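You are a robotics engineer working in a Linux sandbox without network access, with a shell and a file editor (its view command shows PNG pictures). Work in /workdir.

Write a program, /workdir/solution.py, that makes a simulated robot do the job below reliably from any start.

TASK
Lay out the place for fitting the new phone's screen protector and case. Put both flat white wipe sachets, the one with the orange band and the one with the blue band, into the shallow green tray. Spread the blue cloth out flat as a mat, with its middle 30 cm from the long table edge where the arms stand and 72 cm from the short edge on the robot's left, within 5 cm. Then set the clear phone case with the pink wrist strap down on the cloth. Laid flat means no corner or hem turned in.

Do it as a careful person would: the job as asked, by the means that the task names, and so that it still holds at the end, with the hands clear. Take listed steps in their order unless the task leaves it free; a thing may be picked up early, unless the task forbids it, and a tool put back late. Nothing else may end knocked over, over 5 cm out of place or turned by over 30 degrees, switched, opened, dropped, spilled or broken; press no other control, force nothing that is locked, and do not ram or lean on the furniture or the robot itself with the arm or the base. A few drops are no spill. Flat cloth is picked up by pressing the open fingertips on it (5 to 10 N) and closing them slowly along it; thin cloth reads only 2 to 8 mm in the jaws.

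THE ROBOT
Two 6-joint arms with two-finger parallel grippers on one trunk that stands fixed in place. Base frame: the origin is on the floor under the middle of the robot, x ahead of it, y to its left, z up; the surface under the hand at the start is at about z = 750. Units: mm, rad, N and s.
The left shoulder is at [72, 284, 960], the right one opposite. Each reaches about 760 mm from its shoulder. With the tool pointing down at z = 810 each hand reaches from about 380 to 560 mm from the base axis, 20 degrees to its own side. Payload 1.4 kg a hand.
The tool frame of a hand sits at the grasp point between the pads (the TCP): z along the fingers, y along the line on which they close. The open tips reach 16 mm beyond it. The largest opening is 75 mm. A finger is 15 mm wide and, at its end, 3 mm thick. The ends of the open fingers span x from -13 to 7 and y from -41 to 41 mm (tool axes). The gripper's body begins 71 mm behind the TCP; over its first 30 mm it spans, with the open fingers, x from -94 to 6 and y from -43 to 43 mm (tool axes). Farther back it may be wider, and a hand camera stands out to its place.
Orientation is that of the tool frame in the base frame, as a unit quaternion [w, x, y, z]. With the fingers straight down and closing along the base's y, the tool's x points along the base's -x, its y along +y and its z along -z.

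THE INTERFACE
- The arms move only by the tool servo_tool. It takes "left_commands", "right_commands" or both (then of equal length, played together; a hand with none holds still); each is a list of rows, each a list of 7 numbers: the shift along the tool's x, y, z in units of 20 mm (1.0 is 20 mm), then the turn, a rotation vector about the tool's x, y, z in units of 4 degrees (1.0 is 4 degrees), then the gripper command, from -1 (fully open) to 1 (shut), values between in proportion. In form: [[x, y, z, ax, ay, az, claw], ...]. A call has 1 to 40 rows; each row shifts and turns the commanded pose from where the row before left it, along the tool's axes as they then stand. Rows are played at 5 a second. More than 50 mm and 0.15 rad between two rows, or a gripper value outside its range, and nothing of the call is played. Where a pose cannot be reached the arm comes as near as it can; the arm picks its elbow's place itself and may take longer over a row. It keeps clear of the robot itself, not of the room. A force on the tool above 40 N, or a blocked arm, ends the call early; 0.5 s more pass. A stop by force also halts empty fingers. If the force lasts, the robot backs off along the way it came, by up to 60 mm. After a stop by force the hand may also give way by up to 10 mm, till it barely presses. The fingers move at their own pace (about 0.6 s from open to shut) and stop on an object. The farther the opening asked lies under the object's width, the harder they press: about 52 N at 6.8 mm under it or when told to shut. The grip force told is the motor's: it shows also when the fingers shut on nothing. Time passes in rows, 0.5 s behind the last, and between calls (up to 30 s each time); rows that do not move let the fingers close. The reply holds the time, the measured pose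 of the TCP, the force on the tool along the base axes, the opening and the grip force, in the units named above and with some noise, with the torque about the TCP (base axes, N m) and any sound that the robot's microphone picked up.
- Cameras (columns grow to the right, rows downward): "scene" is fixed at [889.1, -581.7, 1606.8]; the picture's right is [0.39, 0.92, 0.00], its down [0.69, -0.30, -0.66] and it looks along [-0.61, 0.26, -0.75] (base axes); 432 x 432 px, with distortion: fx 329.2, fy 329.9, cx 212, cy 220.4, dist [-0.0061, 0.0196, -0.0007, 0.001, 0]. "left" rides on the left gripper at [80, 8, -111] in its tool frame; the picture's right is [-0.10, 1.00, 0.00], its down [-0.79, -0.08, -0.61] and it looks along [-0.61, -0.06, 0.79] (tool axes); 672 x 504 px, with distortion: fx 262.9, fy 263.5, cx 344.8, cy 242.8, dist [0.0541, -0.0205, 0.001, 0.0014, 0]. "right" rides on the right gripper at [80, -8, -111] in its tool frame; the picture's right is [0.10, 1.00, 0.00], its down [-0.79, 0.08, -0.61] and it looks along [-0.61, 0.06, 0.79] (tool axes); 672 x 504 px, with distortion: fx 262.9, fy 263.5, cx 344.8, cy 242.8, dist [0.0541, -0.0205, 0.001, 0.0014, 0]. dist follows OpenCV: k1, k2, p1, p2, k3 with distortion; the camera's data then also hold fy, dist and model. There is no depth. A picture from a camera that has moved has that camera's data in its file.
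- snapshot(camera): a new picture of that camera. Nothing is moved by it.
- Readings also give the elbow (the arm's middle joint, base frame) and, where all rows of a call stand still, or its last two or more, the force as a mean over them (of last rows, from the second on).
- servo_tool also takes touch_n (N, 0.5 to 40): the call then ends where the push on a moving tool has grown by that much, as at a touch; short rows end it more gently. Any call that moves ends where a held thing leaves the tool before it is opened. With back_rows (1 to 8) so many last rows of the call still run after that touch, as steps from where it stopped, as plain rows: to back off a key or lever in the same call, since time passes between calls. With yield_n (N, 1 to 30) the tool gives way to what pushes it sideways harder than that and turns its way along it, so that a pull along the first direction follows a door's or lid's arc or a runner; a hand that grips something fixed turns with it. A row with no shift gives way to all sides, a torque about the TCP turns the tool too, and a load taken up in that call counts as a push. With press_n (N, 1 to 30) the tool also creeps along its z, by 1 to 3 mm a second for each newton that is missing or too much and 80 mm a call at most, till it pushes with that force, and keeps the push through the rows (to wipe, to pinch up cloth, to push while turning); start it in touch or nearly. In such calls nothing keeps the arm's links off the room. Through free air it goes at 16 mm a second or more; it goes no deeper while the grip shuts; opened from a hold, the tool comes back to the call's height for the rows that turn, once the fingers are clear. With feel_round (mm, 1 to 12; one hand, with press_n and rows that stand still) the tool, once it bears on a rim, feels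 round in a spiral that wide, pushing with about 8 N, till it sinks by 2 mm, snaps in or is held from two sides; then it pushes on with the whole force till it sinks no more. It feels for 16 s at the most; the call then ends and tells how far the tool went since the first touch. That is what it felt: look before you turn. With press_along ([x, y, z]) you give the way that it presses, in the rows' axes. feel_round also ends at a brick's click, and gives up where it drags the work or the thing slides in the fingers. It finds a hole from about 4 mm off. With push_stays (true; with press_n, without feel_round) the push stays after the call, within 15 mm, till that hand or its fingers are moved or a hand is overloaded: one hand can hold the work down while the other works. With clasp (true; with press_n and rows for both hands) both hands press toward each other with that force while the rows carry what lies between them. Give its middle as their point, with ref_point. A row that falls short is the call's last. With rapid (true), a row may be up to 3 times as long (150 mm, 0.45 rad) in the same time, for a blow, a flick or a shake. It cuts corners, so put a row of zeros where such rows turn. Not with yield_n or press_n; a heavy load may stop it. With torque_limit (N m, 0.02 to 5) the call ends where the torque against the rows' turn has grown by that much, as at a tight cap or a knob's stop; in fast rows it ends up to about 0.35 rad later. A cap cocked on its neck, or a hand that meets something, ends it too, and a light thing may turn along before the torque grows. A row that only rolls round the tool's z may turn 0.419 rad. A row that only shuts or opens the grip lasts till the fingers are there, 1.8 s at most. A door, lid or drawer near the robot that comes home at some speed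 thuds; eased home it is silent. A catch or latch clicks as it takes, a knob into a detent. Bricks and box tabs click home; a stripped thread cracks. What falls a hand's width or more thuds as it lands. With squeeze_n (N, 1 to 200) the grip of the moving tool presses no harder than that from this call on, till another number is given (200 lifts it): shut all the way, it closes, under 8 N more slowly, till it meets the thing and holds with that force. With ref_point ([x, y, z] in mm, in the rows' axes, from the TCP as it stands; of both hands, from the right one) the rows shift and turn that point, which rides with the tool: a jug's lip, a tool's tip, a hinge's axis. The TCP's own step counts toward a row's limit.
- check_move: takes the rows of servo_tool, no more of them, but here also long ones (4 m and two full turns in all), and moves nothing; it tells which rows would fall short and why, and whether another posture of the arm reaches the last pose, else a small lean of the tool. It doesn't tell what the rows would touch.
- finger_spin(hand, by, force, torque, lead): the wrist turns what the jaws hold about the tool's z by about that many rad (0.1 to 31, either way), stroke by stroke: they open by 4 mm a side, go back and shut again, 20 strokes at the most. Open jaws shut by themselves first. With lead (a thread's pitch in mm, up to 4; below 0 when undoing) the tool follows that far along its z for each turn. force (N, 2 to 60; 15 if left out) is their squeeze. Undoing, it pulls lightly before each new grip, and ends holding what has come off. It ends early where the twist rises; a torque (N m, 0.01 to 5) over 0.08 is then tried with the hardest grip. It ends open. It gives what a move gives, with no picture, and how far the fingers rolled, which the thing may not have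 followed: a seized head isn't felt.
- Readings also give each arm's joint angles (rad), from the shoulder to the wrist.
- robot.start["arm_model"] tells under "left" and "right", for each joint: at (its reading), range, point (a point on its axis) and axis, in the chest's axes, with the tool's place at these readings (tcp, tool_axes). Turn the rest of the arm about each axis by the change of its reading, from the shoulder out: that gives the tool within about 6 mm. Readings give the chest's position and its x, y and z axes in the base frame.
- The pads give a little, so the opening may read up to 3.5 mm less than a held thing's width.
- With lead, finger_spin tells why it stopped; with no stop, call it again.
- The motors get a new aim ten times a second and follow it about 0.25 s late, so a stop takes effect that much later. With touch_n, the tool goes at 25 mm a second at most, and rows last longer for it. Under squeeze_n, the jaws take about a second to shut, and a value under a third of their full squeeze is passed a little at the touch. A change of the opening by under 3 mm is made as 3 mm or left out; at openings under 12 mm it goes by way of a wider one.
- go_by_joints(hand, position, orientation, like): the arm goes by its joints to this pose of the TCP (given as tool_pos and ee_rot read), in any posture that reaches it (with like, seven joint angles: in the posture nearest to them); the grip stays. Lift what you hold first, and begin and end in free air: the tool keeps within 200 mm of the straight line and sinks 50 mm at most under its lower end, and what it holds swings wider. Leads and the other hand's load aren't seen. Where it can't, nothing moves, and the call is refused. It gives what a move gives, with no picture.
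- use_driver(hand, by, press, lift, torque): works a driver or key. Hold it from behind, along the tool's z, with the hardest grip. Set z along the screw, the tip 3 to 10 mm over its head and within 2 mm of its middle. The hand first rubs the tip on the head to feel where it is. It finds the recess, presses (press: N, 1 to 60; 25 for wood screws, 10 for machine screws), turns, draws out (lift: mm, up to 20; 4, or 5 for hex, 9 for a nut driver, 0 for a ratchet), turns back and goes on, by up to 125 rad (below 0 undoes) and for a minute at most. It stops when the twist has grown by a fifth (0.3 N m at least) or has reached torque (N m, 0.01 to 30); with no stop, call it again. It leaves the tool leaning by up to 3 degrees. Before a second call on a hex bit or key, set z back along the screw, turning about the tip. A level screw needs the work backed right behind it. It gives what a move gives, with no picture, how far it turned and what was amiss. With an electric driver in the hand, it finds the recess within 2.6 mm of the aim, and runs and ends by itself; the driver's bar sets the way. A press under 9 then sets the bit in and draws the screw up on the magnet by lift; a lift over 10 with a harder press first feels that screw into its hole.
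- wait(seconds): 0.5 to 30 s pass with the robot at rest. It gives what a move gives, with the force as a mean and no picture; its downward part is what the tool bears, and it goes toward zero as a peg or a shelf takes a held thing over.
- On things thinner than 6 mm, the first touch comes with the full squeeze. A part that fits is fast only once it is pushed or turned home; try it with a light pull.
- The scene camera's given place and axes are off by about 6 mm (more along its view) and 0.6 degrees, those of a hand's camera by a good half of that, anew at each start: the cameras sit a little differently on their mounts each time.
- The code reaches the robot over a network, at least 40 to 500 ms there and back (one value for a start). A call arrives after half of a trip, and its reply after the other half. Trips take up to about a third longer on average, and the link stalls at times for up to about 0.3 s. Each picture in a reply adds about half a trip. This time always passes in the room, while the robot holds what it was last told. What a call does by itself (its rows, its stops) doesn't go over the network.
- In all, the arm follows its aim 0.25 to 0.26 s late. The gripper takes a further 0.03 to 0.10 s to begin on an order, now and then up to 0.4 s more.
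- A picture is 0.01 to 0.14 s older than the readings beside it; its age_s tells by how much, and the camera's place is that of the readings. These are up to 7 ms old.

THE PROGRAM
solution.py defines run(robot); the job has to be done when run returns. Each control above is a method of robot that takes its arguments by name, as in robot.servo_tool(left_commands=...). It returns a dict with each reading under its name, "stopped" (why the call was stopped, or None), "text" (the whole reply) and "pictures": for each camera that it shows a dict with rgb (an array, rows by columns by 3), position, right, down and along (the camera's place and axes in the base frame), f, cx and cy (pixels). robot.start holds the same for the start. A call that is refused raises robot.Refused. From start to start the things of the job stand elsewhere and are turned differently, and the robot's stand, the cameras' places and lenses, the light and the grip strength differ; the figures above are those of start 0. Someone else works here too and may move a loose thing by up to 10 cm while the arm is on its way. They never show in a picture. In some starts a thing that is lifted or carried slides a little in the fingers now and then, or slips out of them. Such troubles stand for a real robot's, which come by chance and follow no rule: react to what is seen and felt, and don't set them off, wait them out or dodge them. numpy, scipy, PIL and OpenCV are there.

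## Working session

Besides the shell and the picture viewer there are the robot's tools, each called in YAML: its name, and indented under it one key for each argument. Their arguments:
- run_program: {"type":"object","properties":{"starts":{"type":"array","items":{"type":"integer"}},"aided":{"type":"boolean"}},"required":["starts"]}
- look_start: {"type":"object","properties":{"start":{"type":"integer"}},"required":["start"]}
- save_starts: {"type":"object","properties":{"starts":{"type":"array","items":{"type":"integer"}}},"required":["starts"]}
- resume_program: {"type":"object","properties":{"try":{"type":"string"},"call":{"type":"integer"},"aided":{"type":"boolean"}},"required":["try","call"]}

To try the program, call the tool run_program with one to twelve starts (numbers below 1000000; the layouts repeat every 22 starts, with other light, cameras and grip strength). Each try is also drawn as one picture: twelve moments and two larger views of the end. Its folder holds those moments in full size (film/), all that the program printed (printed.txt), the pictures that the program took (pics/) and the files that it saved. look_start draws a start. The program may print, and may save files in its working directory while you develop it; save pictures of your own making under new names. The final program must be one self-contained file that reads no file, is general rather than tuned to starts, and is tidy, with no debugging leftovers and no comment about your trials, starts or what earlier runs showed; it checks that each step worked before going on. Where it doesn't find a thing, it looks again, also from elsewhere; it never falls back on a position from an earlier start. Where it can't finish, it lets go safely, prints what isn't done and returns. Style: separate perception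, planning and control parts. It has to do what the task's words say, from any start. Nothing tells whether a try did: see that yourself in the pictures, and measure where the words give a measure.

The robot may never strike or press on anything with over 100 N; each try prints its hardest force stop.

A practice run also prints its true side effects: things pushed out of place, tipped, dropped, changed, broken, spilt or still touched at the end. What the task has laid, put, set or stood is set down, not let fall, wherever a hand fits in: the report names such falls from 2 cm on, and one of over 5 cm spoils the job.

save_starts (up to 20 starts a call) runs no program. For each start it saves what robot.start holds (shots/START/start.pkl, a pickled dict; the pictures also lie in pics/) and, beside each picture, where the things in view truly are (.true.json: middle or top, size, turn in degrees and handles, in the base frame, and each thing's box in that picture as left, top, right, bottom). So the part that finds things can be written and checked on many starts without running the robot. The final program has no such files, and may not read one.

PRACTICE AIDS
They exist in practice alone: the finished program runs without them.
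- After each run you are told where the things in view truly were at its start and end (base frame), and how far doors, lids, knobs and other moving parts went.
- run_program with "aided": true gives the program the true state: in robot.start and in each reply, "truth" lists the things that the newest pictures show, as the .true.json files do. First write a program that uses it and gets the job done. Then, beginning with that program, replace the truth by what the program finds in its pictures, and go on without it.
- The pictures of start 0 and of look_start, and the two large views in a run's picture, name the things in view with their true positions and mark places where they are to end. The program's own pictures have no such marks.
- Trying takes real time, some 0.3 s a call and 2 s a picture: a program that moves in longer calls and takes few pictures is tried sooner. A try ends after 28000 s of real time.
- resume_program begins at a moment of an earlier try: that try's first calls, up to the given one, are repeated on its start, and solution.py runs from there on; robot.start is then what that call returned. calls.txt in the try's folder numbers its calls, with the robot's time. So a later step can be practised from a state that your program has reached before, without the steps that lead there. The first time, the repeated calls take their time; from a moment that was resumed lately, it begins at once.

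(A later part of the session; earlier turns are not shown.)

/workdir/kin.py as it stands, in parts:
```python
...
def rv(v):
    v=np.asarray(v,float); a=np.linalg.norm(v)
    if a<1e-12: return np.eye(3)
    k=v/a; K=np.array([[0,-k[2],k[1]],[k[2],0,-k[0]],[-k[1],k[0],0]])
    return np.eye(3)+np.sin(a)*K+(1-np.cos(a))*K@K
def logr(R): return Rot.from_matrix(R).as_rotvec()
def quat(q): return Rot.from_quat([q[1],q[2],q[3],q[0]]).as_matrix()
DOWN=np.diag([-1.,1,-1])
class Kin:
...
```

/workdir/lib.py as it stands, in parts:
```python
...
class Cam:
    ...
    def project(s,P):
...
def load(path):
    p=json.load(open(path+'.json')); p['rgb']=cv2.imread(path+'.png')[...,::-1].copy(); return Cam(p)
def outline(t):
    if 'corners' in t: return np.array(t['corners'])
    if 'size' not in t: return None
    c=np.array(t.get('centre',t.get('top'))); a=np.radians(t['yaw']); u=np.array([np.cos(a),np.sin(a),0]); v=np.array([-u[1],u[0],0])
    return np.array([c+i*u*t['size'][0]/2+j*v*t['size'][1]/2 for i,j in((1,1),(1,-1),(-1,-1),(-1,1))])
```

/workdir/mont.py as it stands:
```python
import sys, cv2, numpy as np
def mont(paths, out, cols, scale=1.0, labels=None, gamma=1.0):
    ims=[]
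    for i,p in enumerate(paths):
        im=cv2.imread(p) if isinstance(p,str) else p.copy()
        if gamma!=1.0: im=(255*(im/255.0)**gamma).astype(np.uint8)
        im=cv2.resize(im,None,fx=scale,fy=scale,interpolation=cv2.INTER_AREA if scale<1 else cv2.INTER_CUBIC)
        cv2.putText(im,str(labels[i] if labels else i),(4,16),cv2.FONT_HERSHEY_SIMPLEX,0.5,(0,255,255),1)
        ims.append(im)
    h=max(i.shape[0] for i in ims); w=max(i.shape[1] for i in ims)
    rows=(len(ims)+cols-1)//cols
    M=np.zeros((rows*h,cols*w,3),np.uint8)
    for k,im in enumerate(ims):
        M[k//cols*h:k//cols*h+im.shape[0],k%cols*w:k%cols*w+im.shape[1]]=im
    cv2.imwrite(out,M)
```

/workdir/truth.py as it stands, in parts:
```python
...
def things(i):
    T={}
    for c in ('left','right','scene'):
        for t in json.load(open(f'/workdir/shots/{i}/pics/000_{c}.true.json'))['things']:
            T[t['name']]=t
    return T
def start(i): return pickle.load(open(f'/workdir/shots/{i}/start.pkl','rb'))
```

```bash
cd /workdir; cat > solution.py <<'E'
import sys, os, pickle
sys.path.insert(0,'/workdir')
import numpy as np
from kin import *
np.set_printoptions(precision=1,suppress=True,linewidth=170)
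def run(robot):
    print(os.getcwd())
    S=robot.start
    T={t['name']:t for t in S['truth']['things']} if isinstance(S['truth'],dict) else {t['name']:t for t in S['truth']}
    cmd={h:[np.array(S[h+'_tool_pos'],float),quat(S[h+'_ee_rot'])] for h in('left','right')}
    log=[]
    def move(h,p,R,g=-1,**kw):
        p0,R0=cmd[h]; p=np.array(p,float); w=logr(R0.T@R)
        n=max(1,int(np.ceil(max(np.linalg.norm(p-p0)/30,np.linalg.norm(w)/0.12))))
        rows=[];Rc=R0
        for i in range(n):
            rows.append(list(Rc.T@(p-p0)/n/20)+list(np.degrees(w/n)/4)+[g]); Rc=Rc@rv(w/n)
        r=robot.servo_tool(**{h+'_commands':rows},**kw)
        cmd[h]=[p,R]
        print(h,'to',p,'err',np.array(r[h+'_tool_pos'])-p,np.degrees(logr(quat(r[h+'_ee_rot'])@R.T)),'F',r[h+'_ft_force'],r['stopped'],r['time'],list(r['pictures']))
        return r
    r=move('left',[300,200,900],DOWN); print(r['text']); print(r.keys())
    for i in range(3): move('left',[300,200,900],DOWN)
    def snap(h,tag):
        r=robot.snapshot(camera=h); log.append((tag,r)); return r
    r=snap('left','a'); print(r['text']); print(r.keys())
    for n in('wet wipe sachet','dry wipe sachet','fitting tray'):
        c=np.array(T[n]['centre']); move('left',[c[0]+30,c[1],830],DOWN); snap('left',n)
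    c=np.array(T['clear phone case']['centre']); 
    move('left',[c[0]-20,c[1],830],rv([0,-0.3,0])@DOWN); snap('left','case')
    move('left',[c[0]+30,c[1]-40,800],rv([0,-0.3,0])@DOWN); snap('left','case')
    move('left',[300,300,900],DOWN)
    move('right',[400,-50,860],DOWN); snap('right','cloth')
    snap('scene','scene')
    pickle.dump(log,open('log.pkl','wb'))
E
```

```text
(no output)
```

run_program:
  starts: [1]
  aided: true

```text
start 1: the program ran to its end; ended at 19 s after 19 calls; force stops 0; side effects: none; picture: runs/003_start1/film.png
truly, at the start (base frame, mm): dry wipe sachet middle [198.0, 232.0, 751.0], turned 33.0 degrees; fitting tray middle [351.0, 235.0, 756.0], turned -10.0 degrees; wet wipe sachet middle [211.0, 84.0, 751.0], turned 159.0 degrees; microfibre cloth middle [304.0, -52.0, 751.0], its own corners [[222.0, 18.0, 751.0], [234.0, -129.0, 751.0], [381.0, -121.0, 751.0], [369.0, 26.0, 751.0]], 100% lying open; clear middle patch top [450.0, -220.0, 750.0], turned -90.0 degrees; clear phone case middle [522.0, 384.0, 758.0], turned -133.0 degrees; screen protector middle [486.0, 404.0, 751.0], turned -170.0 degrees; backing film middle [490.0, 405.0, 751.0], turned -170.0 degrees; paper sleeve middle [484.0, 419.0, 752.0]; wrist strap middle [593.0, 253.0, 754.0]; card holder middle [411.0, -407.0, 752.0], turned -92.0 degrees; new phone middle [632.0, 76.0, 755.0], turned -90.0 degrees; triangle card middle [369.0, -431.0, 751.0], turned -54.0 degrees; strap collar middle [597.0, 308.0, 756.0], turned to -0.8 degrees (shut -95.0, open 95.0); trapezium card middle [286.0, -441.0, 750.0], turned -86.0 degrees; circle card middle [350.0, -453.0, 750.0], turned -90.0 degrees
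truly, at the end (base frame, mm): dry wipe sachet middle [198.0, 232.0, 751.0], turned 33.0 degrees; fitting tray middle [351.0, 235.0, 756.0], turned -10.0 degrees; wet wipe sachet middle [211.0, 84.0, 751.0], turned 159.0 degrees; microfibre cloth middle [304.0, -52.0, 751.0], its own corners [[222.0, 18.0, 751.0], [234.0, -129.0, 751.0], [381.0, -121.0, 751.0], [369.0, 26.0, 751.0]], 100% lying open; clear middle patch top [450.0, -220.0, 750.0], turned -90.0 degrees; clear phone case middle [522.0, 384.0, 758.0], turned -133.0 degrees; screen protector middle [486.0, 404.0, 751.0], turned -170.0 degrees; backing film middle [490.0, 405.0, 751.0], turned -170.0 degrees; paper sleeve middle [484.0, 419.0, 752.0]; new phone middle [632.0, 76.0, 755.0], turned -90.0 degrees; strap ring middle [590.0, 325.0, 756.0], turned to 0.1 degrees (shut -55.0, open 105.0); strap collar middle [597.0, 308.0, 756.0], turned to -0.8 degrees (shut -95.0, open 95.0); wrist strap middle [593.0, 253.0, 754.0]; felt squeegee middle [709.0, -135.0, 753.0], turned -78.0 degrees; card holder middle [411.0, -407.0, 752.0], turned -92.0 degrees; triangle card middle [369.0, -431.0, 751.0], turned -54.0 degrees
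truly, parts that move: strap collar turns from -95 (shut) to 95 (open) degrees: -0.8 at the start, -0.8 to -0.8 on the way, -0.8 at the end; strap ring turns from -55 (shut) to 105 (open) degrees: 0.1 at the start, 0.1 to 0.1 on the way, 0.1 at the end
/workdir/runs/003_start1
left to [300. 200. 900.] err [ 1.4 -0.6  3.4] [ 0.  -0.7  0. ] F [2.6, -2.0, 2.3] None 1.4 []
time: 1.4
left_tool_pos: [301.4, 199.4, 903.4]
left_ee_rot: [0.006, 0.0, 1.0, 0.0]
left_ft_force: [2.6, -2.0, 2.3]
left_wrist_torque: [0.07, 0.05, 0.07]
left_width: 75.0
left_grasp_force: 0.0
left_joint angles: [0.342, 0.15, 0.0, 1.97, 1.009, 1.574, 0.342]
left_elbow: [116.2, 280.0, 1221.1]
right_tool_pos: [322.1, -86.7, 960.6]
right_ee_rot: [0.002, -0.003, 1.0, -0.002]
right_ft_force: [-0.5, -0.1, 0.1]
right_wrist_torque: [0.01, -0.01, 0.02]
right_width: 75.0
right_grasp_force: 0.0
right_joint angles: [0.611, 0.391, 0.0, 1.431, 1.318, 1.576, 0.606]
right_elbow: [159.0, -231.1, 1204.0]
left joints allow a turn about the tool's z of: [2.443, -1.745]
chest position: [-0.0, -0.2, 960.1]
chest axes: [[1.0, 0.0, 0.0], [0.0, 1.0, 0.0], [0.0, 0.0, 1.0]]
dict_keys(['stopped', 'text', 'time', 'left_tool_pos', 'left_ee_rot', 'left_ft_force', 'left_wrist_torque', 'left_width', 'left_grasp_force', 'left_joint angles', 'left_elbow', 'right_tool_pos', 'right_ee_rot', 'right_ft_force', 'right_wrist_torque', 'right_width', 'right_grasp_force', 'right_joint angles', 'right_elbow', "left joints allow a turn about the tool's z of", 'chest position', 'chest axes', 'truth', 'pictures'])
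left to [300. 200. 900.] err [ 1.  -0.5  3. ] [ 0.  -0.6  0.1] F [0.3, -0.7, 1.1] None 2.3 []
left to [300. 200. 900.] err [ 0.9 -0.4  2.9] [ 0.  -0.6  0.1] F [0.0, -1.0, 2.0] None 3.1 []
left to [300. 200. 900.] err [ 0.9 -0.4  2.9] [ 0.  -0.6  0.1] F [0.5, -0.8, 2.1] None 4.0 []
taken
dict_keys(['stopped', 'text', 'taken', 'truth', 'pictures'])
left to [241.  84. 830.] err [0.9 0.  2.3] [-0.3 -0.2 -0.3] F [0.2, -0.4, 1.9] None 5.9 []
left to [228. 232. 830.] err [ 1.8 -0.8 -0.3] [ 0.1 -0.3  0. ] F [4.5, -1.4, -0.2] None 7.8 []
left to [381. 235. 830.] err [-1.   0.4  1.5] [ 0.3 -0.3  0. ] F [-6.1, 2.1, 0.3] None 9.8 []
left to [502. 384. 830.] err [-3.3 -1.2  2.4] [0.2 0.4 0.1] F [-9.6, -2.3, -0.3] None 12.1 []
left to [552. 344. 800.] err [0.1 1.2 3.9] [-0.3 -0.3 -0.3] F [-11.7, 0.1, 1.4] None 13.6 []
left to [300. 300. 900.] err [ 2.7  0.5 -0.5] [-0.1 -0.5 -0.1] F [-0.5, 1.1, -1.1] None 16.5 []
right to [400. -50. 860.] err [-3.4 -0.7  2.5] [-0.2 -0.1  0. ] F [-2.5, -1.5, 0.2] None 18.1 []
```

```bash
cd /workdir; ls runs/003_start1 runs/003_start1/pics; cat runs/003_start1/calls.txt | head -5; python3 -c "
from mont import *; import glob
f=sorted(glob.glob('runs/003_start1/pics/*left.png')+glob.glob('runs/003_start1/pics/*right.png')); print(f)
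mont(f[-6:],'m.png',3,gamma=0.8)
"
```

```text
runs/003_start1:
calls.txt
film
film.png
log.pkl
pics
printed.txt
solution.py

runs/003_start1/pics:
000_left.json
000_left.png
000_right.json
000_right.png
000_scene.json
000_scene.png
005_left.json
005_left.png
008_left.json
008_left.png
010_left.json
010_left.png
012_left.json
012_left.png
015_left.json
015_left.png
017_left.json
017_left.png
021_right.json
021_right.png
022_scene.json
022_scene.png
1 1.4 s servo_tool
2 2.3 s servo_tool
3 3.1 s servo_tool
4 4.0 s servo_tool
5 4.1 s snapshot
['runs/003_start1/pics/000_left.png', 'runs/003_start1/pics/000_right.png', 'runs/003_start1/pics/005_left.png', 'runs/003_start1/pics/008_left.png', 'runs/003_start1/pics/010_left.png', 'runs/003_start1/pics/012_left.png', 'runs/003_start1/pics/015_left.png', 'runs/003_start1/pics/017_left.png', 'runs/003_start1/pics/021_right.png']
```

View /workdir/m.png

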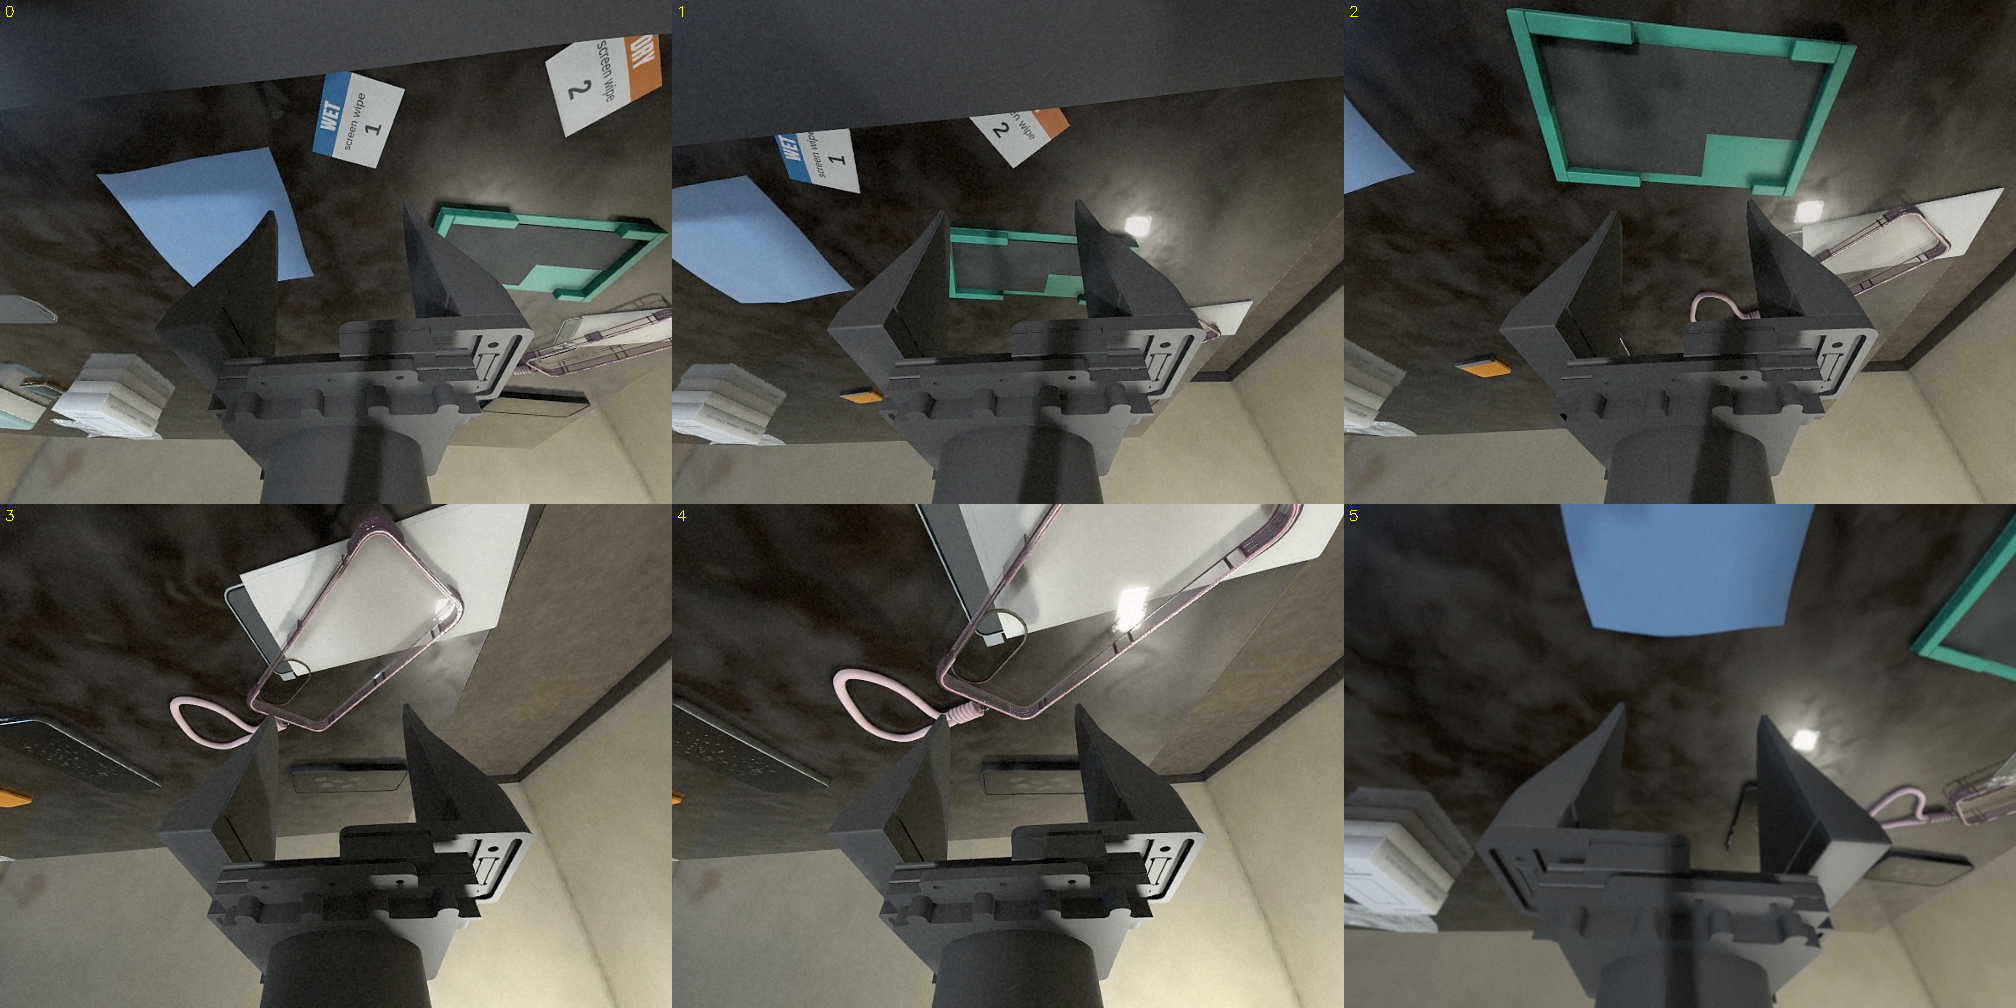

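```bash
cd /workdir; cat > calib.py <<'E'
from lib import *
from kin import rv, logr
from scipy.optimize import least_squares
from scipy.ndimage import map_coordinates, gaussian_filter
import copy
def edge_points(cam,polys,reach,n=14):
    img=gaussian_filter(np.sqrt(cam.rgb.astype(float).max(2)),0.8)
    out=[]
    H,W=img.shape
    for P in polys:
        c=cam.project(P.mean(0)[None])[0]
        for a,b in zip(P,np.roll(P,-1,0)):
            for t in np.linspace(.12,.88,n):
                X=a+(b-a)*t; u,u2=cam.project(np.array([X,X+(b-a)*.01]))
                if not(3<u[0]<W-3 and 3<u[1]<H-3): continue
                d=(u2-u)/np.linalg.norm(u2-u); nn=np.array([-d[1],d[0]]); nn*=np.sign(nn@(u-c))
                s=np.arange(-reach,reach+.01,.25); pts=u+s[:,None]*nn
                v=map_coordinates(img,[pts[:,1],pts[:,0]],order=1,mode='nearest'); g=-np.gradient(v); k=g.argmax()
                if g[k]>0.25 and 0<k<len(s)-1: out.append((X,pts[k],nn))
    return out
def fit(cam,polys,reaches=(14,8,4,2.5)):
    c=copy.copy(cam)
    def setp(x): c.pos=cam.pos+x[:3]; c.R=rv(x[3:]/57.3)@cam.R
    x=np.zeros(6)
    for r in reaches:
        setp(x); E=edge_points(c,polys,r)
        if len(E)<20: return None
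        X,U,N=[np.array(k) for k in zip(*E)]
        def f(x): setp(x); return np.r_[((c.project(X)-U)*N).sum(1),x[:3]/30,x[3:]/10]
        s=least_squares(f,x,loss='cauchy',f_scale=r/6); x=s.x
    setp(x); return c,x,np.median(np.abs(s.fun)),len(E)
def polys_of(T):
    P=[]
    for n in('wet wipe sachet','dry wipe sachet'):
        if n in T: o=outline(T[n]); o[:,2]=752.5; P.append(o)
    return P
E
python3 -c "
from calib import *; from truth import *
np.set_printoptions(precision=1,suppress=True,linewidth=170)
for i in range(22):
    s=start(i); T=things(i)
    for h in('left','right'):
        cam=Cam(s['pictures'][h])
        J=json.load(open(f'shots/{i}/pics/000_{h}.true.json'))['things']
        obs=[]
        for t in J:
            if t['name'] in('wet wipe sachet','dry wipe sachet','microfibre cloth','fitting tray','felt squeegee','new phone','card holder') and 'box' in t:
                o=outline(t); z=t.get('foot_top_z',[751,751]); o=np.r_[o*[1,1,0]+[0,0,z[0]],o*[1,1,0]+[0,0,z[1]]]
                obs.append((o,np.array(t['box'],float)))
        c=copy.copy(cam)
        def f(x):
            c.pos=cam.pos+x[:3]; c.R=rv(x[3:]/57.3)@cam.R; r=[]
            for o,b in obs:
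                u=c.project(o); m=np.r_[u.min(0),u.max(0)]; ok=(b>1)&(b<[670,502,670,502])&(u.min()>-1000)
                r+=list((m-b)[ok])
            return np.r_[r,x[:3]/10,x[3:]/5]
        r=least_squares(f,np.zeros(6),loss='cauchy',f_scale=1.5)
        print(i,h,len(obs),r.x[:3],r.x[3:],'res %.1f'%np.median(np.abs(r.fun)))
"
```

```text
0 left 6 [ 0.7  0.3 -3.5] [ 1.9 -0.5  0.3] res 0.3Traceback (most recent call last):
  File "<string>", line 21, in <module>
    r=least_squares(f,np.zeros(6),loss='cauchy',f_scale=1.5)
    return func(*args, **kwargs)
    result = trf(vector_fun.fun, vector_fun.jac, x0, f0, J0, lb, ub, ftol, xtol,
                 gtol, max_nfev, x_scale, loss_function, tr_solver,
                 tr_options.copy(), verbose, callback=callback_wrapped)
    return trf_no_bounds(
        fun, jac, x0, f0, J0, ftol, xtol, gtol, max_nfev, x_scale,
        loss_function, tr_solver, tr_options, verbose, callback=callback)
    cost_new = loss_function(f_new, cost_only=True)
    loss(z, rho, cost_only=cost_only)
    ~~~~^^^^^^^^^^^^^^^^^^^^^^^^^^^^^
    rho[0] = np.log1p(z)
    ~~~^^^
ValueError: could not broadcast input array from shape (25,) into shape (28,)
```

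```bash
cd /workdir; cat > boxfit.py <<'E'
from calib import *
def boxfit(cam,J,skip=()):
    obs=[]
    for t in J:
        if t['name'] in('wet wipe sachet','dry wipe sachet','microfibre cloth','fitting tray','felt squeegee','new phone','card holder') and 'box' in t and t['name'] not in skip:
            o=outline(t); z=t.get('foot_top_z',[751,751]); o=np.r_[o*[1,1,0]+[0,0,z[0]],o*[1,1,0]+[0,0,z[1]]]
            if cam.project(o).min()>-1000: obs.append((o,np.array(t['box'],float)))
    c=copy.copy(cam)
    def f(x):
        c.pos=cam.pos+x[:3]; c.R=rv(x[3:]/57.3)@cam.R; r=[]
        for o,b in obs:
            u=c.project(o); m=np.r_[u.min(0),u.max(0)]; ok=(b>1)&(b<[670,502,670,502])
            r+=list((m-b)[ok])
        return np.r_[r,x[:3]/20,x[3:]/8]
    r=least_squares(f,np.zeros(6),loss='cauchy',f_scale=1.)
    f(r.x)
    return c,r.x,np.median(np.abs(r.fun)),len(obs)
E
python3 -c "
from boxfit import *; from truth import *
np.set_printoptions(precision=1,suppress=True,linewidth=170)
for i in range(22):
    s=start(i); o=[]
    for h in('left','right'):
        cam=Cam(s['pictures'][h])
        J=json.load(open(f'shots/{i}/pics/000_{h}.true.json'))['things']
        c,x,res,n=boxfit(cam,J)
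        o.append('%s n%d %-20s %-18s res %.1f'%(h[0],n,x[:3],x[3:],res))
    print(i,*o)
import pickle
L=pickle.load(open('runs/003_start1/log.pkl','rb'))
for tag,r in L[:-1]:
    h=list(r['pictures'])[0]; cam=Cam(r['pictures'][h]); J=r['truth']; J=J['things'] if isinstance(J,dict) else J
    c,x,res,n=boxfit(cam,J); print(tag,h,n,x,res)
print(r['truth'] if not isinstance(r['truth'],dict) else r['truth'].keys())
" | cut -c1-400
```

```text
0 l n5 [ 1.2  0.5 -3. ]     [ 1.8 -0.4  0.3]   res 0.2 r n6 [-0.4  0.4 -0.5]     [-0.3 -1.9  2.4]   res 0.7
1 l n6 [-9.1 -1.8 -0.1]     [-1.4 -4.5  0.1]   res 0.3 r n5 [ 0.6 -0.3 -5.5]     [ 2.4 -1.7 -1. ]   res 0.2
2 l n6 [2.9 1.8 1.2]        [-0.6  0.4 -0.3]   res 0.2 r n6 [ 1.8  0.5 -3.5]     [-1.2  1.2 -1.4]   res 0.3
3 l n6 [ 1.3  1.2 -0. ]     [0.8 0.1 0.4]      res 0.3 r n5 [-6.1  6.9 -6.8]     [-0.7 -2.2  2.1]   res 0.4
4 l n6 [8.7 3.6 1.2]        [ 2.4 -0.4 -2. ]   res 0.3 r n6 [-8.9 -2.7 -2.3]     [-0.9  1.1  2.6]   res 0.5
5 l n6 [-11.6 -15.9 -12. ]  [-1.7 -2.2  1.8]   res 0.6 r n6 [-6.8 -4.6 -2.6]     [ 0.4 -2.   1.3]   res 0.3
6 l n5 [-7.1 -1.3 -4. ]     [ 0.4 -2.1  0.5]   res 0.2 r n4 [17.2 11.2  0.3]     [-3.5  2.3 -0.1]   res 0.5
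7 l n4 [-7.4 -3.1 11.6]     [ 0.7  1.5 -0.6]   res 0.3 r n6 [ 0.3 -3.8  7.3]     [2.5 1.8 0.8]      res 0.4
8 l n5 [ 5.9 -4.   1.9]     [0.3 0.6 3.1]      res 0.3 r n5 [1.3 0.6 4.5]        [1.3 0.4 1. ]      res 0.4
9 l n4 [-6.5 -5.5 -5. ]     [ 1.4 -2.8  2.3]   res 0.3 r n4 [5.9 4.5 7.4]        [-1.1  3.2  3.6]   res 0.4
10 l n6 [-10.4  -7.    3.9]  [-3.3 -2.9 -0.8]   res 0.4 r n6 [-2.6 -0.4 -4. ]     [0.1 0.  1. ]      res 0.4
11 l n6 [-3.4 -2.   2.3]     [0.6 0.7 0.1]      res 0.3 r n5 [-10.4  12.1  -4.7]  [ 1.  -2.7 -1.3]   res 0.3
12 l n5 [ 3.1 -2.5 -3.4]     [-2.1 -0.7  3. ]   res 0.4 r n4 [-0.   7.2 -1.3]     [-1.9 -0.  -3.7]   res 0.5
13 l n5 [3.6 3.3 2.1]        [0.7 2.2 1.2]      res 0.2 r n5 [ 2.  -2.7  2.6]     [-1.4  1.  -1.5]   res 0.2
14 l n5 [ 7.7  1.7 -0.6]     [ 1.3  1.5 -2.7]   res 0.4 r n4 [10.  -3.3  4.8]     [-3.4  2.1  1.8]   res 0.4
15 l n5 [ 11.    4.7 -13. ]  [ 0.6 -0.4 -0.4]   res 0.3 r n5 [-3.7  2.2  5.2]     [ 0.  -0.7  1.5]   res 0.4
16 l n5 [ 2.6  8.9 -8.7]     [ 0.7 -0.8 -2.2]   res 0.3 r n6 [ 0. -0. -0.]        [-0.2 -0.1 -0. ]   res 0.8
17 l n6 [-0.6  3.   1.7]     [ 1.   0.9 -2.1]   res 0.3 r n6 [-11.2  -4.1  -1.8]  [ 2.1 -2.3  1.3]   res 0.3
18 l n5 [-3.1 -8.4 -4.1]     [-0.2 -3.9 -0.4]   res 0.3 r n5 [14.2 -0.5  4.3]     [ 0.3  4.  -4.2]   res 0.3
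19 l n5 [17.5 -4.5  8.3]     [ 3.2  5.1 -0.6]   res 0.3 r n5 [-1.2 -6.6 -3.5]     [-0.6 -0.1  5.1]   res 0.5
20 l n5 [ 6.  -2.   2.6]     [ 1.6  0.2 -0.9]   res 0.3 r n5 [10.6  1.4  4.1]     [-1.   3.4  0.1]   res 0.5
21 l n4 [ 9.7  5.7 -2.1]     [2.4 1.7 1.5]      res 0.3 r n6 [-8.7  1.  -0.3]     [-2.  -2.3 -1.5]   res 0.4
a left 0 [0. 0. 0. 0. 0. 0.] 0.0
wet wipe sachet left 0 [0. 0. 0. 0. 0. 0.] 0.0
dry wipe sachet left 0 [0. 0. 0. 0. 0. 0.] 0.0
fitting tray left 0 [0. 0. 0. 0. 0. 0.] 0.0
case left 0 [0. 0. 0. 0. 0. 0.] 0.0
case left 0 [0. 0. 0. 0. 0. 0.] 0.0
cloth right 0 [0. 0. 0. 0. 0. 0.] 0.0
[{'name': 'dry wipe sachet', 'centre': [198.0, 232.0, 751.0], 'size': [55.0, 50.0, 3.0], 'yaw': 33.0, 'tilt': 0, 'foot_top_z': [750.0, 753.0]}, {'name': 'fitting tray', 'centre': [351.0, 235.0, 756.0], 'size': [97.0, 185.0, 12.0], 'yaw': -10.0, 'tilt': 0, 'foot_top_z': [750.0, 761.0]}, {'name': 'wet wipe sachet', 'centre': [211.0, 84.0, 751.0], 'size': [55.0, 50.0, 3.0], 'yaw': 159.0, 'tilt': 0, '
```

```bash
cd /workdir; python3 -c "
from mont import *
p='runs/003_start1/pics/'
a=cv2.imread(p+'008_left.png')[50:190,290:430]; b=cv2.imread(p+'012_left.png')[0:210,150:530]; c=cv2.imread(p+'015_left.png')[0:260,150:540]
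M=np.zeros((1060,1500,3),np.uint8)
M[:420,:420]=cv2.resize(a,None,fx=3,fy=3,interpolation=cv2.INTER_CUBIC)
M[:420,420:1180]=cv2.resize(b,None,fx=2,fy=2,interpolation=cv2.INTER_CUBIC)
c=cv2.resize(c,(960,640),interpolation=cv2.INTER_CUBIC); M[420:,:960]=c
d=cv2.imread(p+'017_left.png')[90:250,240:375]; M[420:,960:]=cv2.resize(d,None,fx=4,fy=4,interpolation=cv2.INTER_CUBIC)
cv2.imwrite('m.png',(255*(M/255)**.8).astype(np.uint8))
"
```

```text
(no output)
```

View /workdir/m.png

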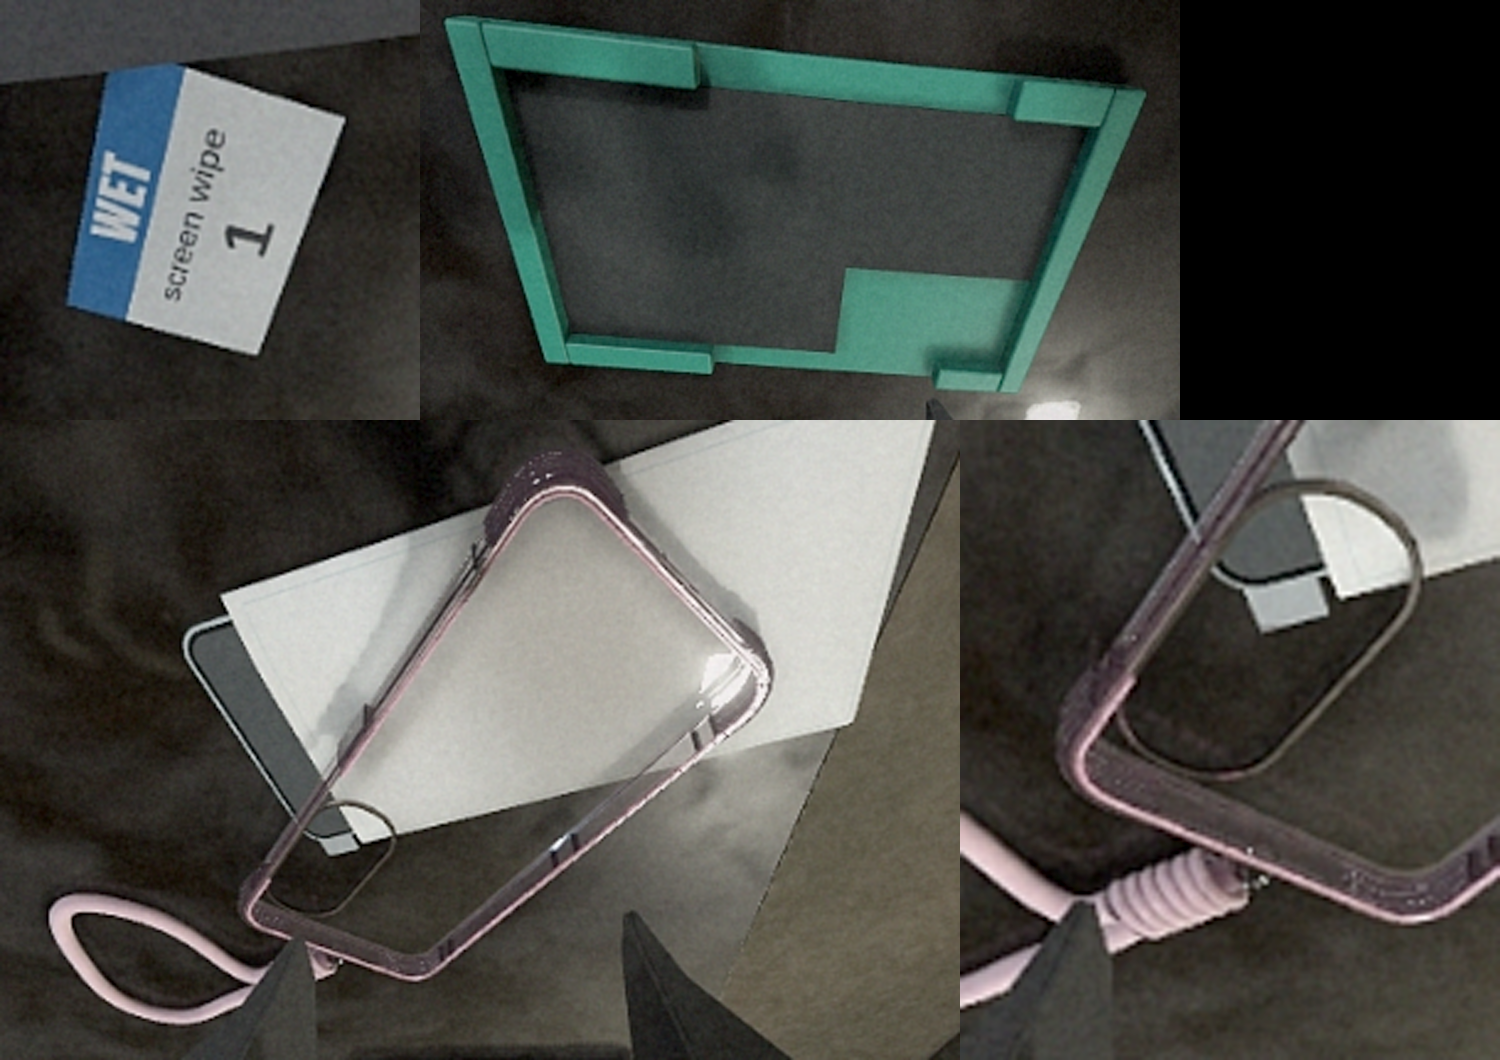

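```bash
cd /workdir; cat > core.py <<'E'
import numpy as np, pickle
from kin import *
from lib import *
np.set_printoptions(precision=1,suppress=True,linewidth=170)
def truth(r):
    J=r['truth']; J=J['things'] if isinstance(J,dict) else J
    return {t['name']:t for t in J}
def yawR(deg): return rv([0,0,np.radians(deg)])@DOWN
class Arm:
    def __init__(s,robot,h):
        s.robot=robot; s.h=h; s.kin=Kin(robot.start,h); s.read(robot.start); s.cp,s.cR=s.p.copy(),s.R.copy(); s.g=s.w/-37.5+1; s.quiet=False
        s.g=float(np.clip(s.g,-1,1))
    def read(s,r):
        h=s.h; s.p=np.array(r[h+'_tool_pos'],float); s.R=quat(r[h+'_ee_rot']); s.F=np.array(r[h+'_ft_force']); s.w=r[h+'_width']; s.r=r; s.q=np.array(r[h+'_joint angles'])[[0,1,3,4,5,6]]
    def rows(s,p,R,step=30,turn=.12,n=1):
        p0,R0=s.cp,s.cR; w=logr(R0.T@R)
        n=max(n,int(np.ceil(max(np.linalg.norm(p-p0)/step,np.linalg.norm(w)/turn))))
        rows=[];Rc=R0
        for i in range(n):
            rows.append([float(v) for v in list(Rc.T@(p-p0)/n/20)+list(np.degrees(w/n)/4)+[s.g]]); Rc=Rc@rv(w/n)
        return rows
    def move(s,p=None,R=None,width=None,step=30,n=1,tag='',**kw):
        p=s.cp if p is None else np.array(p,float); R=s.cR if R is None else R
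        if width is not None: s.g=1-width/37.5
        rows=s.rows(p,R,step,n=n)
        for i in range(0,len(rows),40):
            r=s.robot.servo_tool(**{s.h+'_commands':rows[i:i+40]},**kw)
        s.read(r); s.cp,s.cR=p.copy(),R.copy()
        if not s.quiet: print(tag,s.h[0],'at',s.p,'err',s.p-p,np.degrees(logr(s.R@R.T)),'F',s.F,'T',r[s.h+'_wrist_torque'],'w',s.w,r[s.h+'_grasp_force'],r['stopped'] or '','t',r['time'],*[k for k in r if 'sound' in k or 'heard' in k])
        if r['stopped'] or 'press_n' in kw: s.cp=s.p.copy()
        return r
    def by(s,d,**kw): return s.move(s.cp+np.array(d,float),**kw)
    def check(s,p,R): 
        return s.robot.check_move(**{s.h+'_commands':s.rows(np.array(p,float),R,1000,10)})
LOG=[]
def snap(robot,c,tag=''):
    r=robot.snapshot(camera=c); LOG.append((tag,r)); pickle.dump(LOG,open('log.pkl','wb')); return r
E
cat > solution.py <<'E'
import sys; sys.path.insert(0,'/workdir')
from core import *
def run(robot):
    T=truth(robot.start); L=Arm(robot,'left'); R=Arm(robot,'right')
    for p,y in(([198,232,765],0),([160,232,765],0),([120,232,765],0),([700,232,765],0)):
        r=L.check(p,yawR(y)); print(p,{k:v for k,v in r.items()})
    L.move([300,330,950],DOWN)
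    cl=T['microfibre cloth']; c=np.array(cl['centre']); goal=np.array(T['clear middle patch']['top'])
    d=goal-c; d[2]=0; u=d/np.linalg.norm(d); a=np.degrees(np.arctan2(u[1],u[0]))
    p=c+u*45; p[2]=800
    R.move(p,yawR(a)); snap(robot,'right')
    R.by([0,0,-45],step=5,touch_n=4,tag='touch')
    R.move(n=5,press_n=5,tag='press'); snap(robot,'right')
    for k in range(3):
        R.by(d/3,step=8,press_n=5,tag='slide'); r=snap(robot,'right'); print(truth(r).get('microfibre cloth'))
    R.by([0,0,10],tag='up'); R.by([0,0,60]); r=snap(robot,'right'); print(truth(r).get('microfibre cloth'))
    snap(robot,'scene')
E
cat > show.py <<'E'
import sys,glob,os
from mont import *
# show.py RUN pattern first last cols scale
d=sorted(glob.glob('runs/*'))[-1] if sys.argv[1]=='.' else glob.glob('runs/%03d_*'%int(sys.argv[1]))[0]
f=sorted(glob.glob(d+'/pics/*.png')); f=[x for x in f if not os.path.basename(x).startswith('000')]
if len(sys.argv)>2 and sys.argv[2]!='all':
    sel=sys.argv[2]
    if sel in('left','right','scene'): f=[x for x in f if sel in os.path.basename(x)]
    elif sel=='hand': f=[x for x in f if 'scene' not in os.path.basename(x)]
    elif ':' in sel: a,b=sel.split(':'); f=[x for x in f if int(a)<=int(os.path.basename(x)[:3])<=int(b)]
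    else: f=[x for x in f if str(int(os.path.basename(x)[:3])) in sel.split(',')]
cols=int(sys.argv[3]) if len(sys.argv)>3 else 3; sc=float(sys.argv[4]) if len(sys.argv)>4 else .7
mont(f,'m.png',cols,sc,[os.path.basename(x)[:-4] for x in f],gamma=.75); print(d,len(f))
E
```

```text
(no output)
```

run_program:
  starts: [1]
  aided: true

```text
start 1: the program ran to its end; ended at 21 s after 20 calls; force stops 0; side effects: none; picture: runs/004_start1/film.png
truly, at the start (base frame, mm): dry wipe sachet middle [198.0, 232.0, 751.0], turned 33.0 degrees; fitting tray middle [351.0, 235.0, 756.0], turned -10.0 degrees; wet wipe sachet middle [211.0, 84.0, 751.0], turned 159.0 degrees; microfibre cloth middle [304.0, -52.0, 751.0], its own corners [[222.0, 18.0, 751.0], [234.0, -129.0, 751.0], [381.0, -121.0, 751.0], [369.0, 26.0, 751.0]], 100% lying open; clear middle patch top [450.0, -220.0, 750.0], turned -90.0 degrees; clear phone case middle [522.0, 384.0, 758.0], turned -133.0 degrees; screen protector middle [486.0, 404.0, 751.0], turned -170.0 degrees; backing film middle [490.0, 405.0, 751.0], turned -170.0 degrees; paper sleeve middle [484.0, 419.0, 752.0]; wrist strap middle [593.0, 253.0, 754.0]; card holder middle [411.0, -407.0, 752.0], turned -92.0 degrees; new phone middle [632.0, 76.0, 755.0], turned -90.0 degrees; triangle card middle [369.0, -431.0, 751.0], turned -54.0 degrees; strap collar middle [597.0, 308.0, 756.0], turned to -0.8 degrees (shut -95.0, open 95.0); trapezium card middle [286.0, -441.0, 750.0], turned -86.0 degrees; circle card middle [350.0, -453.0, 750.0], turned -90.0 degrees
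truly, at the end (base frame, mm): dry wipe sachet middle [198.0, 232.0, 751.0], turned 33.0 degrees; fitting tray middle [351.0, 235.0, 756.0], turned -10.0 degrees; wet wipe sachet middle [211.0, 84.0, 751.0], turned 159.0 degrees; microfibre cloth middle [443.0, -215.0, 751.0], its own corners [[358.0, -149.0, 751.0], [378.0, -295.0, 751.0], [524.0, -279.0, 751.0], [504.0, -133.0, 751.0]], 100% lying open; clear middle patch top [450.0, -220.0, 750.0], turned -90.0 degrees; clear phone case middle [522.0, 384.0, 758.0], turned -133.0 degrees; card holder middle [411.0, -407.0, 752.0], turned -92.0 degrees; triangle card middle [369.0, -431.0, 751.0], turned -54.0 degrees; circle card middle [350.0, -453.0, 750.0], turned -90.0 degrees; felt squeegee middle [709.0, -135.0, 753.0], turned -78.0 degrees; trapezium card middle [286.0, -441.0, 750.0], turned -86.0 degrees; star card middle [309.0, -463.0, 751.0], turned -90.0 degrees; screen protector middle [486.0, 404.0, 751.0], turned -170.0 degrees; backing film middle [490.0, 405.0, 751.0], turned -170.0 degrees; paper sleeve middle [484.0, 419.0, 752.0]; clear wrapper middle [383.0, -533.0, 752.0]
truly, parts that move: strap collar turns from -95 (shut) to 95 (open) degrees: -0.8 at the start, -0.8 to -0.8 on the way, -0.8 at the end
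 [0.07, 0.02, 0.08] w 75.0 0.0  t 2.4
 r at [334.3 -85.3 802.9] err [0.8 0.7 2.9] [ 0.2 -0.4  0.2] F [-4.7 -1.8  1.8] T [-0.03, -0.07, 0.05] w 75.0 0.2  t 4.8
touch r at [334.7 -84.1 767.5] err [ 1.2  1.9 12.5] [ 0.3 -0.1  0.2] F [ 2.4  1.4 -0.1] T [0.0, -0.02, -0.01] w 75.0 0.0 stopped in row 9 (right hand): the force on the tool changed by as much as was asked; the commanded pose now lies on the row's line, as far along as the tool got t 7.5
press r at [334.4 -84.5 766.7] err [-0.3 -0.4 -0.8] [ 0.3 -0.2  0.2] F [-2.1 -0.1  7. ] T [-0.17, 0.1, 0.02] w 75.0 0.0  t 9.2
slide r at [ 379.  -131.5  766.6] err [-4.1  9.  -0.1] [ 2.1  0.4 -0.2] F [-5.1  1.1  7.8] T [-0.19, 0.08, -0.07] w 75.0 0.1  t 12.1
{'name': 'microfibre cloth', 'centre': [344.0, -99.0, 751.0], 'corners': [[425.0, -163.0, 751.0], [404.0, -16.0, 751.0], [258.0, -34.0, 751.0], [280.0, -180.0, 751.0]], 'top_z': 752.0, 'own_corners': [[258.0, -34.0, 751.0], [280.0, -180.0, 751.0], [425.0, -163.0, 751.0], [404.0, -16.0, 751.0]], 'lies_open': 1.0}
slide r at [ 427.  -187.8  766.7] err [-0.7 -0.3  0.1] [ 1.9  0.6 -0.2] F [-3.9  1.3  7.6] T [-0.08, 0.13, -0.05] w 74.9 0.0  t 15.0
{'name': 'microfibre cloth', 'centre': [393.0, -156.0, 751.0], 'corners': [[473.0, -220.0, 751.0], [453.0, -74.0, 751.0], [307.0, -90.0, 751.0], [328.0, -236.0, 751.0]], 'top_z': 752.0, 'own_corners': [[307.0, -90.0, 751.0], [328.0, -236.0, 751.0], [473.0, -220.0, 751.0], [453.0, -74.0, 751.0]], 'lies_open': 1.0}
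slide r at [ 475.6 -243.3  766.9] err [-0.1  0.5  0.2] [ 1.9  0.5 -0.2] F [-6.3  2.3  7.1] T [-0.08, 0.09, -0.09] w 75.0 0.1  t 17.9
{'name': 'microfibre cloth', 'centre': [442.0, -212.0, 751.0], 'corners': [[522.0, -276.0, 751.0], [502.0, -130.0, 751.0], [356.0, -147.0, 751.0], [378.0, -293.0, 751.0]], 'top_z': 752.0, 'own_corners': [[356.0, -147.0, 751.0], [378.0, -293.0, 751.0], [522.0, -276.0, 751.0], [502.0, -130.0, 751.0]], 'lies_open': 1.0}
up r at [ 475.7 -244.8  767.3] err [ 0.1 -1.5 -9.6] [ 1.7  0.5 -0.2] F [-2.8  1.2  2.1] T [0.0, 0.11, -0.07] w 74.9 0.0  t 19.1
 r at [ 476.8 -250.6  812.9] err [  1.2  -7.3 -24. ] [ 0.4  0.8 -0.2] F [ 2.   0.4 -2.6] T [0.08, -0.07, -0.03] w 75.0 0.1  t 20.1
{'name': 'microfibre cloth', 'centre': [443.0, -215.0, 751.0], 'corners': [[524.0, -279.0, 751.0], [504.0, -133.0, 751.0], [358.0, -149.0, 751.0], [378.0, -295.0, 751.0]], 'top_z': 752.0, 'own_corners': [[358.0, -149.0, 751.0], [378.0, -295.0, 751.0], [524.0, -279.0, 751.0], [504.0, -133.0, 751.0]], 'lies_open': 1.0}
```

```bash
cd /workdir; head -4 runs/004_start1/printed.txt | cut -c1-900; python3 show.py . all 4 .6
```

```text
[198, 232, 765] {'stopped': None, 'text': 'every row is in reach', 'every row is in reach': '', 'truth': [{'name': 'dry wipe sachet', 'centre': [198.0, 232.0, 751.0], 'size': [55.0, 50.0, 3.0], 'yaw': 33.0, 'tilt': 0, 'foot_top_z': [750.0, 753.0]}, {'name': 'fitting tray', 'centre': [351.0, 235.0, 756.0], 'size': [97.0, 185.0, 12.0], 'yaw': -10.0, 'tilt': 0, 'foot_top_z': [750.0, 761.0]}, {'name': 'wet wipe sachet', 'centre': [211.0, 84.0, 751.0], 'size': [55.0, 50.0, 3.0], 'yaw': 159.0, 'tilt': 0, 'foot_top_z': [750.0, 753.0]}, {'name': 'microfibre cloth', 'centre': [304.0, -52.0, 751.0], 'corners': [[381.0, -121.0, 751.0], [369.0, 26.0, 751.0],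 [222.0, 18.0, 751.0], [234.0, -129.0, 751.0]], 'top_z': 752.0, 'own_corners': [[222.0, 18.0, 751.0], [234.0, -129.0, 751.0], [381.0, -121.0, 751.0], [369.0, 26.0, 751.0]], 'lies_open': 1.0}, {'name': 'clear middle patch', 'top': [450.0, -220.0, 
[160, 232, 765] {'stopped': None, 'text': "left hand would fall short: row 1 (row 1: the arm would meet the robot's body; short by 33.0 mm and 0.0 rad; no clear posture reaches the last pose from here; it does with the tool turned by [0.0, 0.524, 0.0] rad about the base axes)", 'left hand would fall short': "row 1 (row 1: the arm would meet the robot's body; short by 33.0 mm and 0.0 rad; no clear posture reaches the last pose from here; it does with the tool turned by [0.0, 0.524, 0.0] rad about the base axes)", 'truth': [{'name': 'dry wipe sachet', 'centre': [198.0, 232.0, 751.0], 'size': [55.0, 50.0, 3.0], 'yaw': 33.0, 'tilt': 0, 'foot_top_z': [750.0, 753.0]}, {'name': 'fitting tray', 'centre': [351.0, 235.0, 756.0], 'size': [97.0, 185.0, 12.0], 'yaw': -10.0, 'tilt': 0, 'foot_top_z': [750.0, 761.0]}, {'name': 'wet wipe sachet', 'centre': [211.0, 84.0, 751.0], 'size': [55.0, 50.0, 3.0],
[120, 232, 765] {'stopped': None, 'text': "left hand would fall short: row 1 (row 1: the arm would meet the robot's body; short by 91.0 mm and 0.0 rad; no clear posture reaches the last pose from here)", 'left hand would fall short': "row 1 (row 1: the arm would meet the robot's body; short by 91.0 mm and 0.0 rad; no clear posture reaches the last pose from here)", 'truth': [{'name': 'dry wipe sachet', 'centre': [198.0, 232.0, 751.0], 'size': [55.0, 50.0, 3.0], 'yaw': 33.0, 'tilt': 0, 'foot_top_z': [750.0, 753.0]}, {'name': 'fitting tray', 'centre': [351.0, 235.0, 756.0], 'size': [97.0, 185.0, 12.0], 'yaw': -10.0, 'tilt': 0, 'foot_top_z': [750.0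, 761.0]}, {'name': 'wet wipe sachet', 'centre': [211.0, 84.0, 751.0], 'size': [55.0, 50.0, 3.0], 'yaw': 159.0, 'tilt': 0, 'foot_top_z': [750.0, 753.0]}, {'name': 'microfibre cloth', 'centre': [304.0, -52.0, 751.0], 'corners': [[381.0, -121.0, 751
[700, 232, 765] {'stopped': None, 'text': 'left hand would fall short: row 1 (row 1: joint 4 at its end (1 is at the shoulder); short by 200.0 mm and 0.0 rad; no clear posture reaches the last pose from here)', 'left hand would fall short': 'row 1 (row 1: joint 4 at its end (1 is at the shoulder); short by 200.0 mm and 0.0 rad; no clear posture reaches the last pose from here)', 'truth': [{'name': 'dry wipe sachet', 'centre': [198.0, 232.0, 751.0], 'size': [55.0, 50.0, 3.0], 'yaw': 33.0, 'tilt': 0, 'foot_top_z': [750.0, 753.0]}, {'name': 'fitting tray', 'centre': [351.0, 235.0, 756.0], 'size': [97.0, 185.0, 12.0], 'yaw': -10.0, 'tilt': 0, 'foot_top_z': [750.0, 761.0]}, {'name': 'wet wipe sachet', 'centre': [211.0, 84.0, 751.0], 'size': [55.0, 50.0, 3.0], 'yaw': 159.0, 'tilt': 0, 'foot_top_z': [750.0, 753.0]}, {'name': 'microfibre cloth', 'centre': [304.0, -52.0, 751.0], 'corners': [[381.
runs/004_start1 7
```

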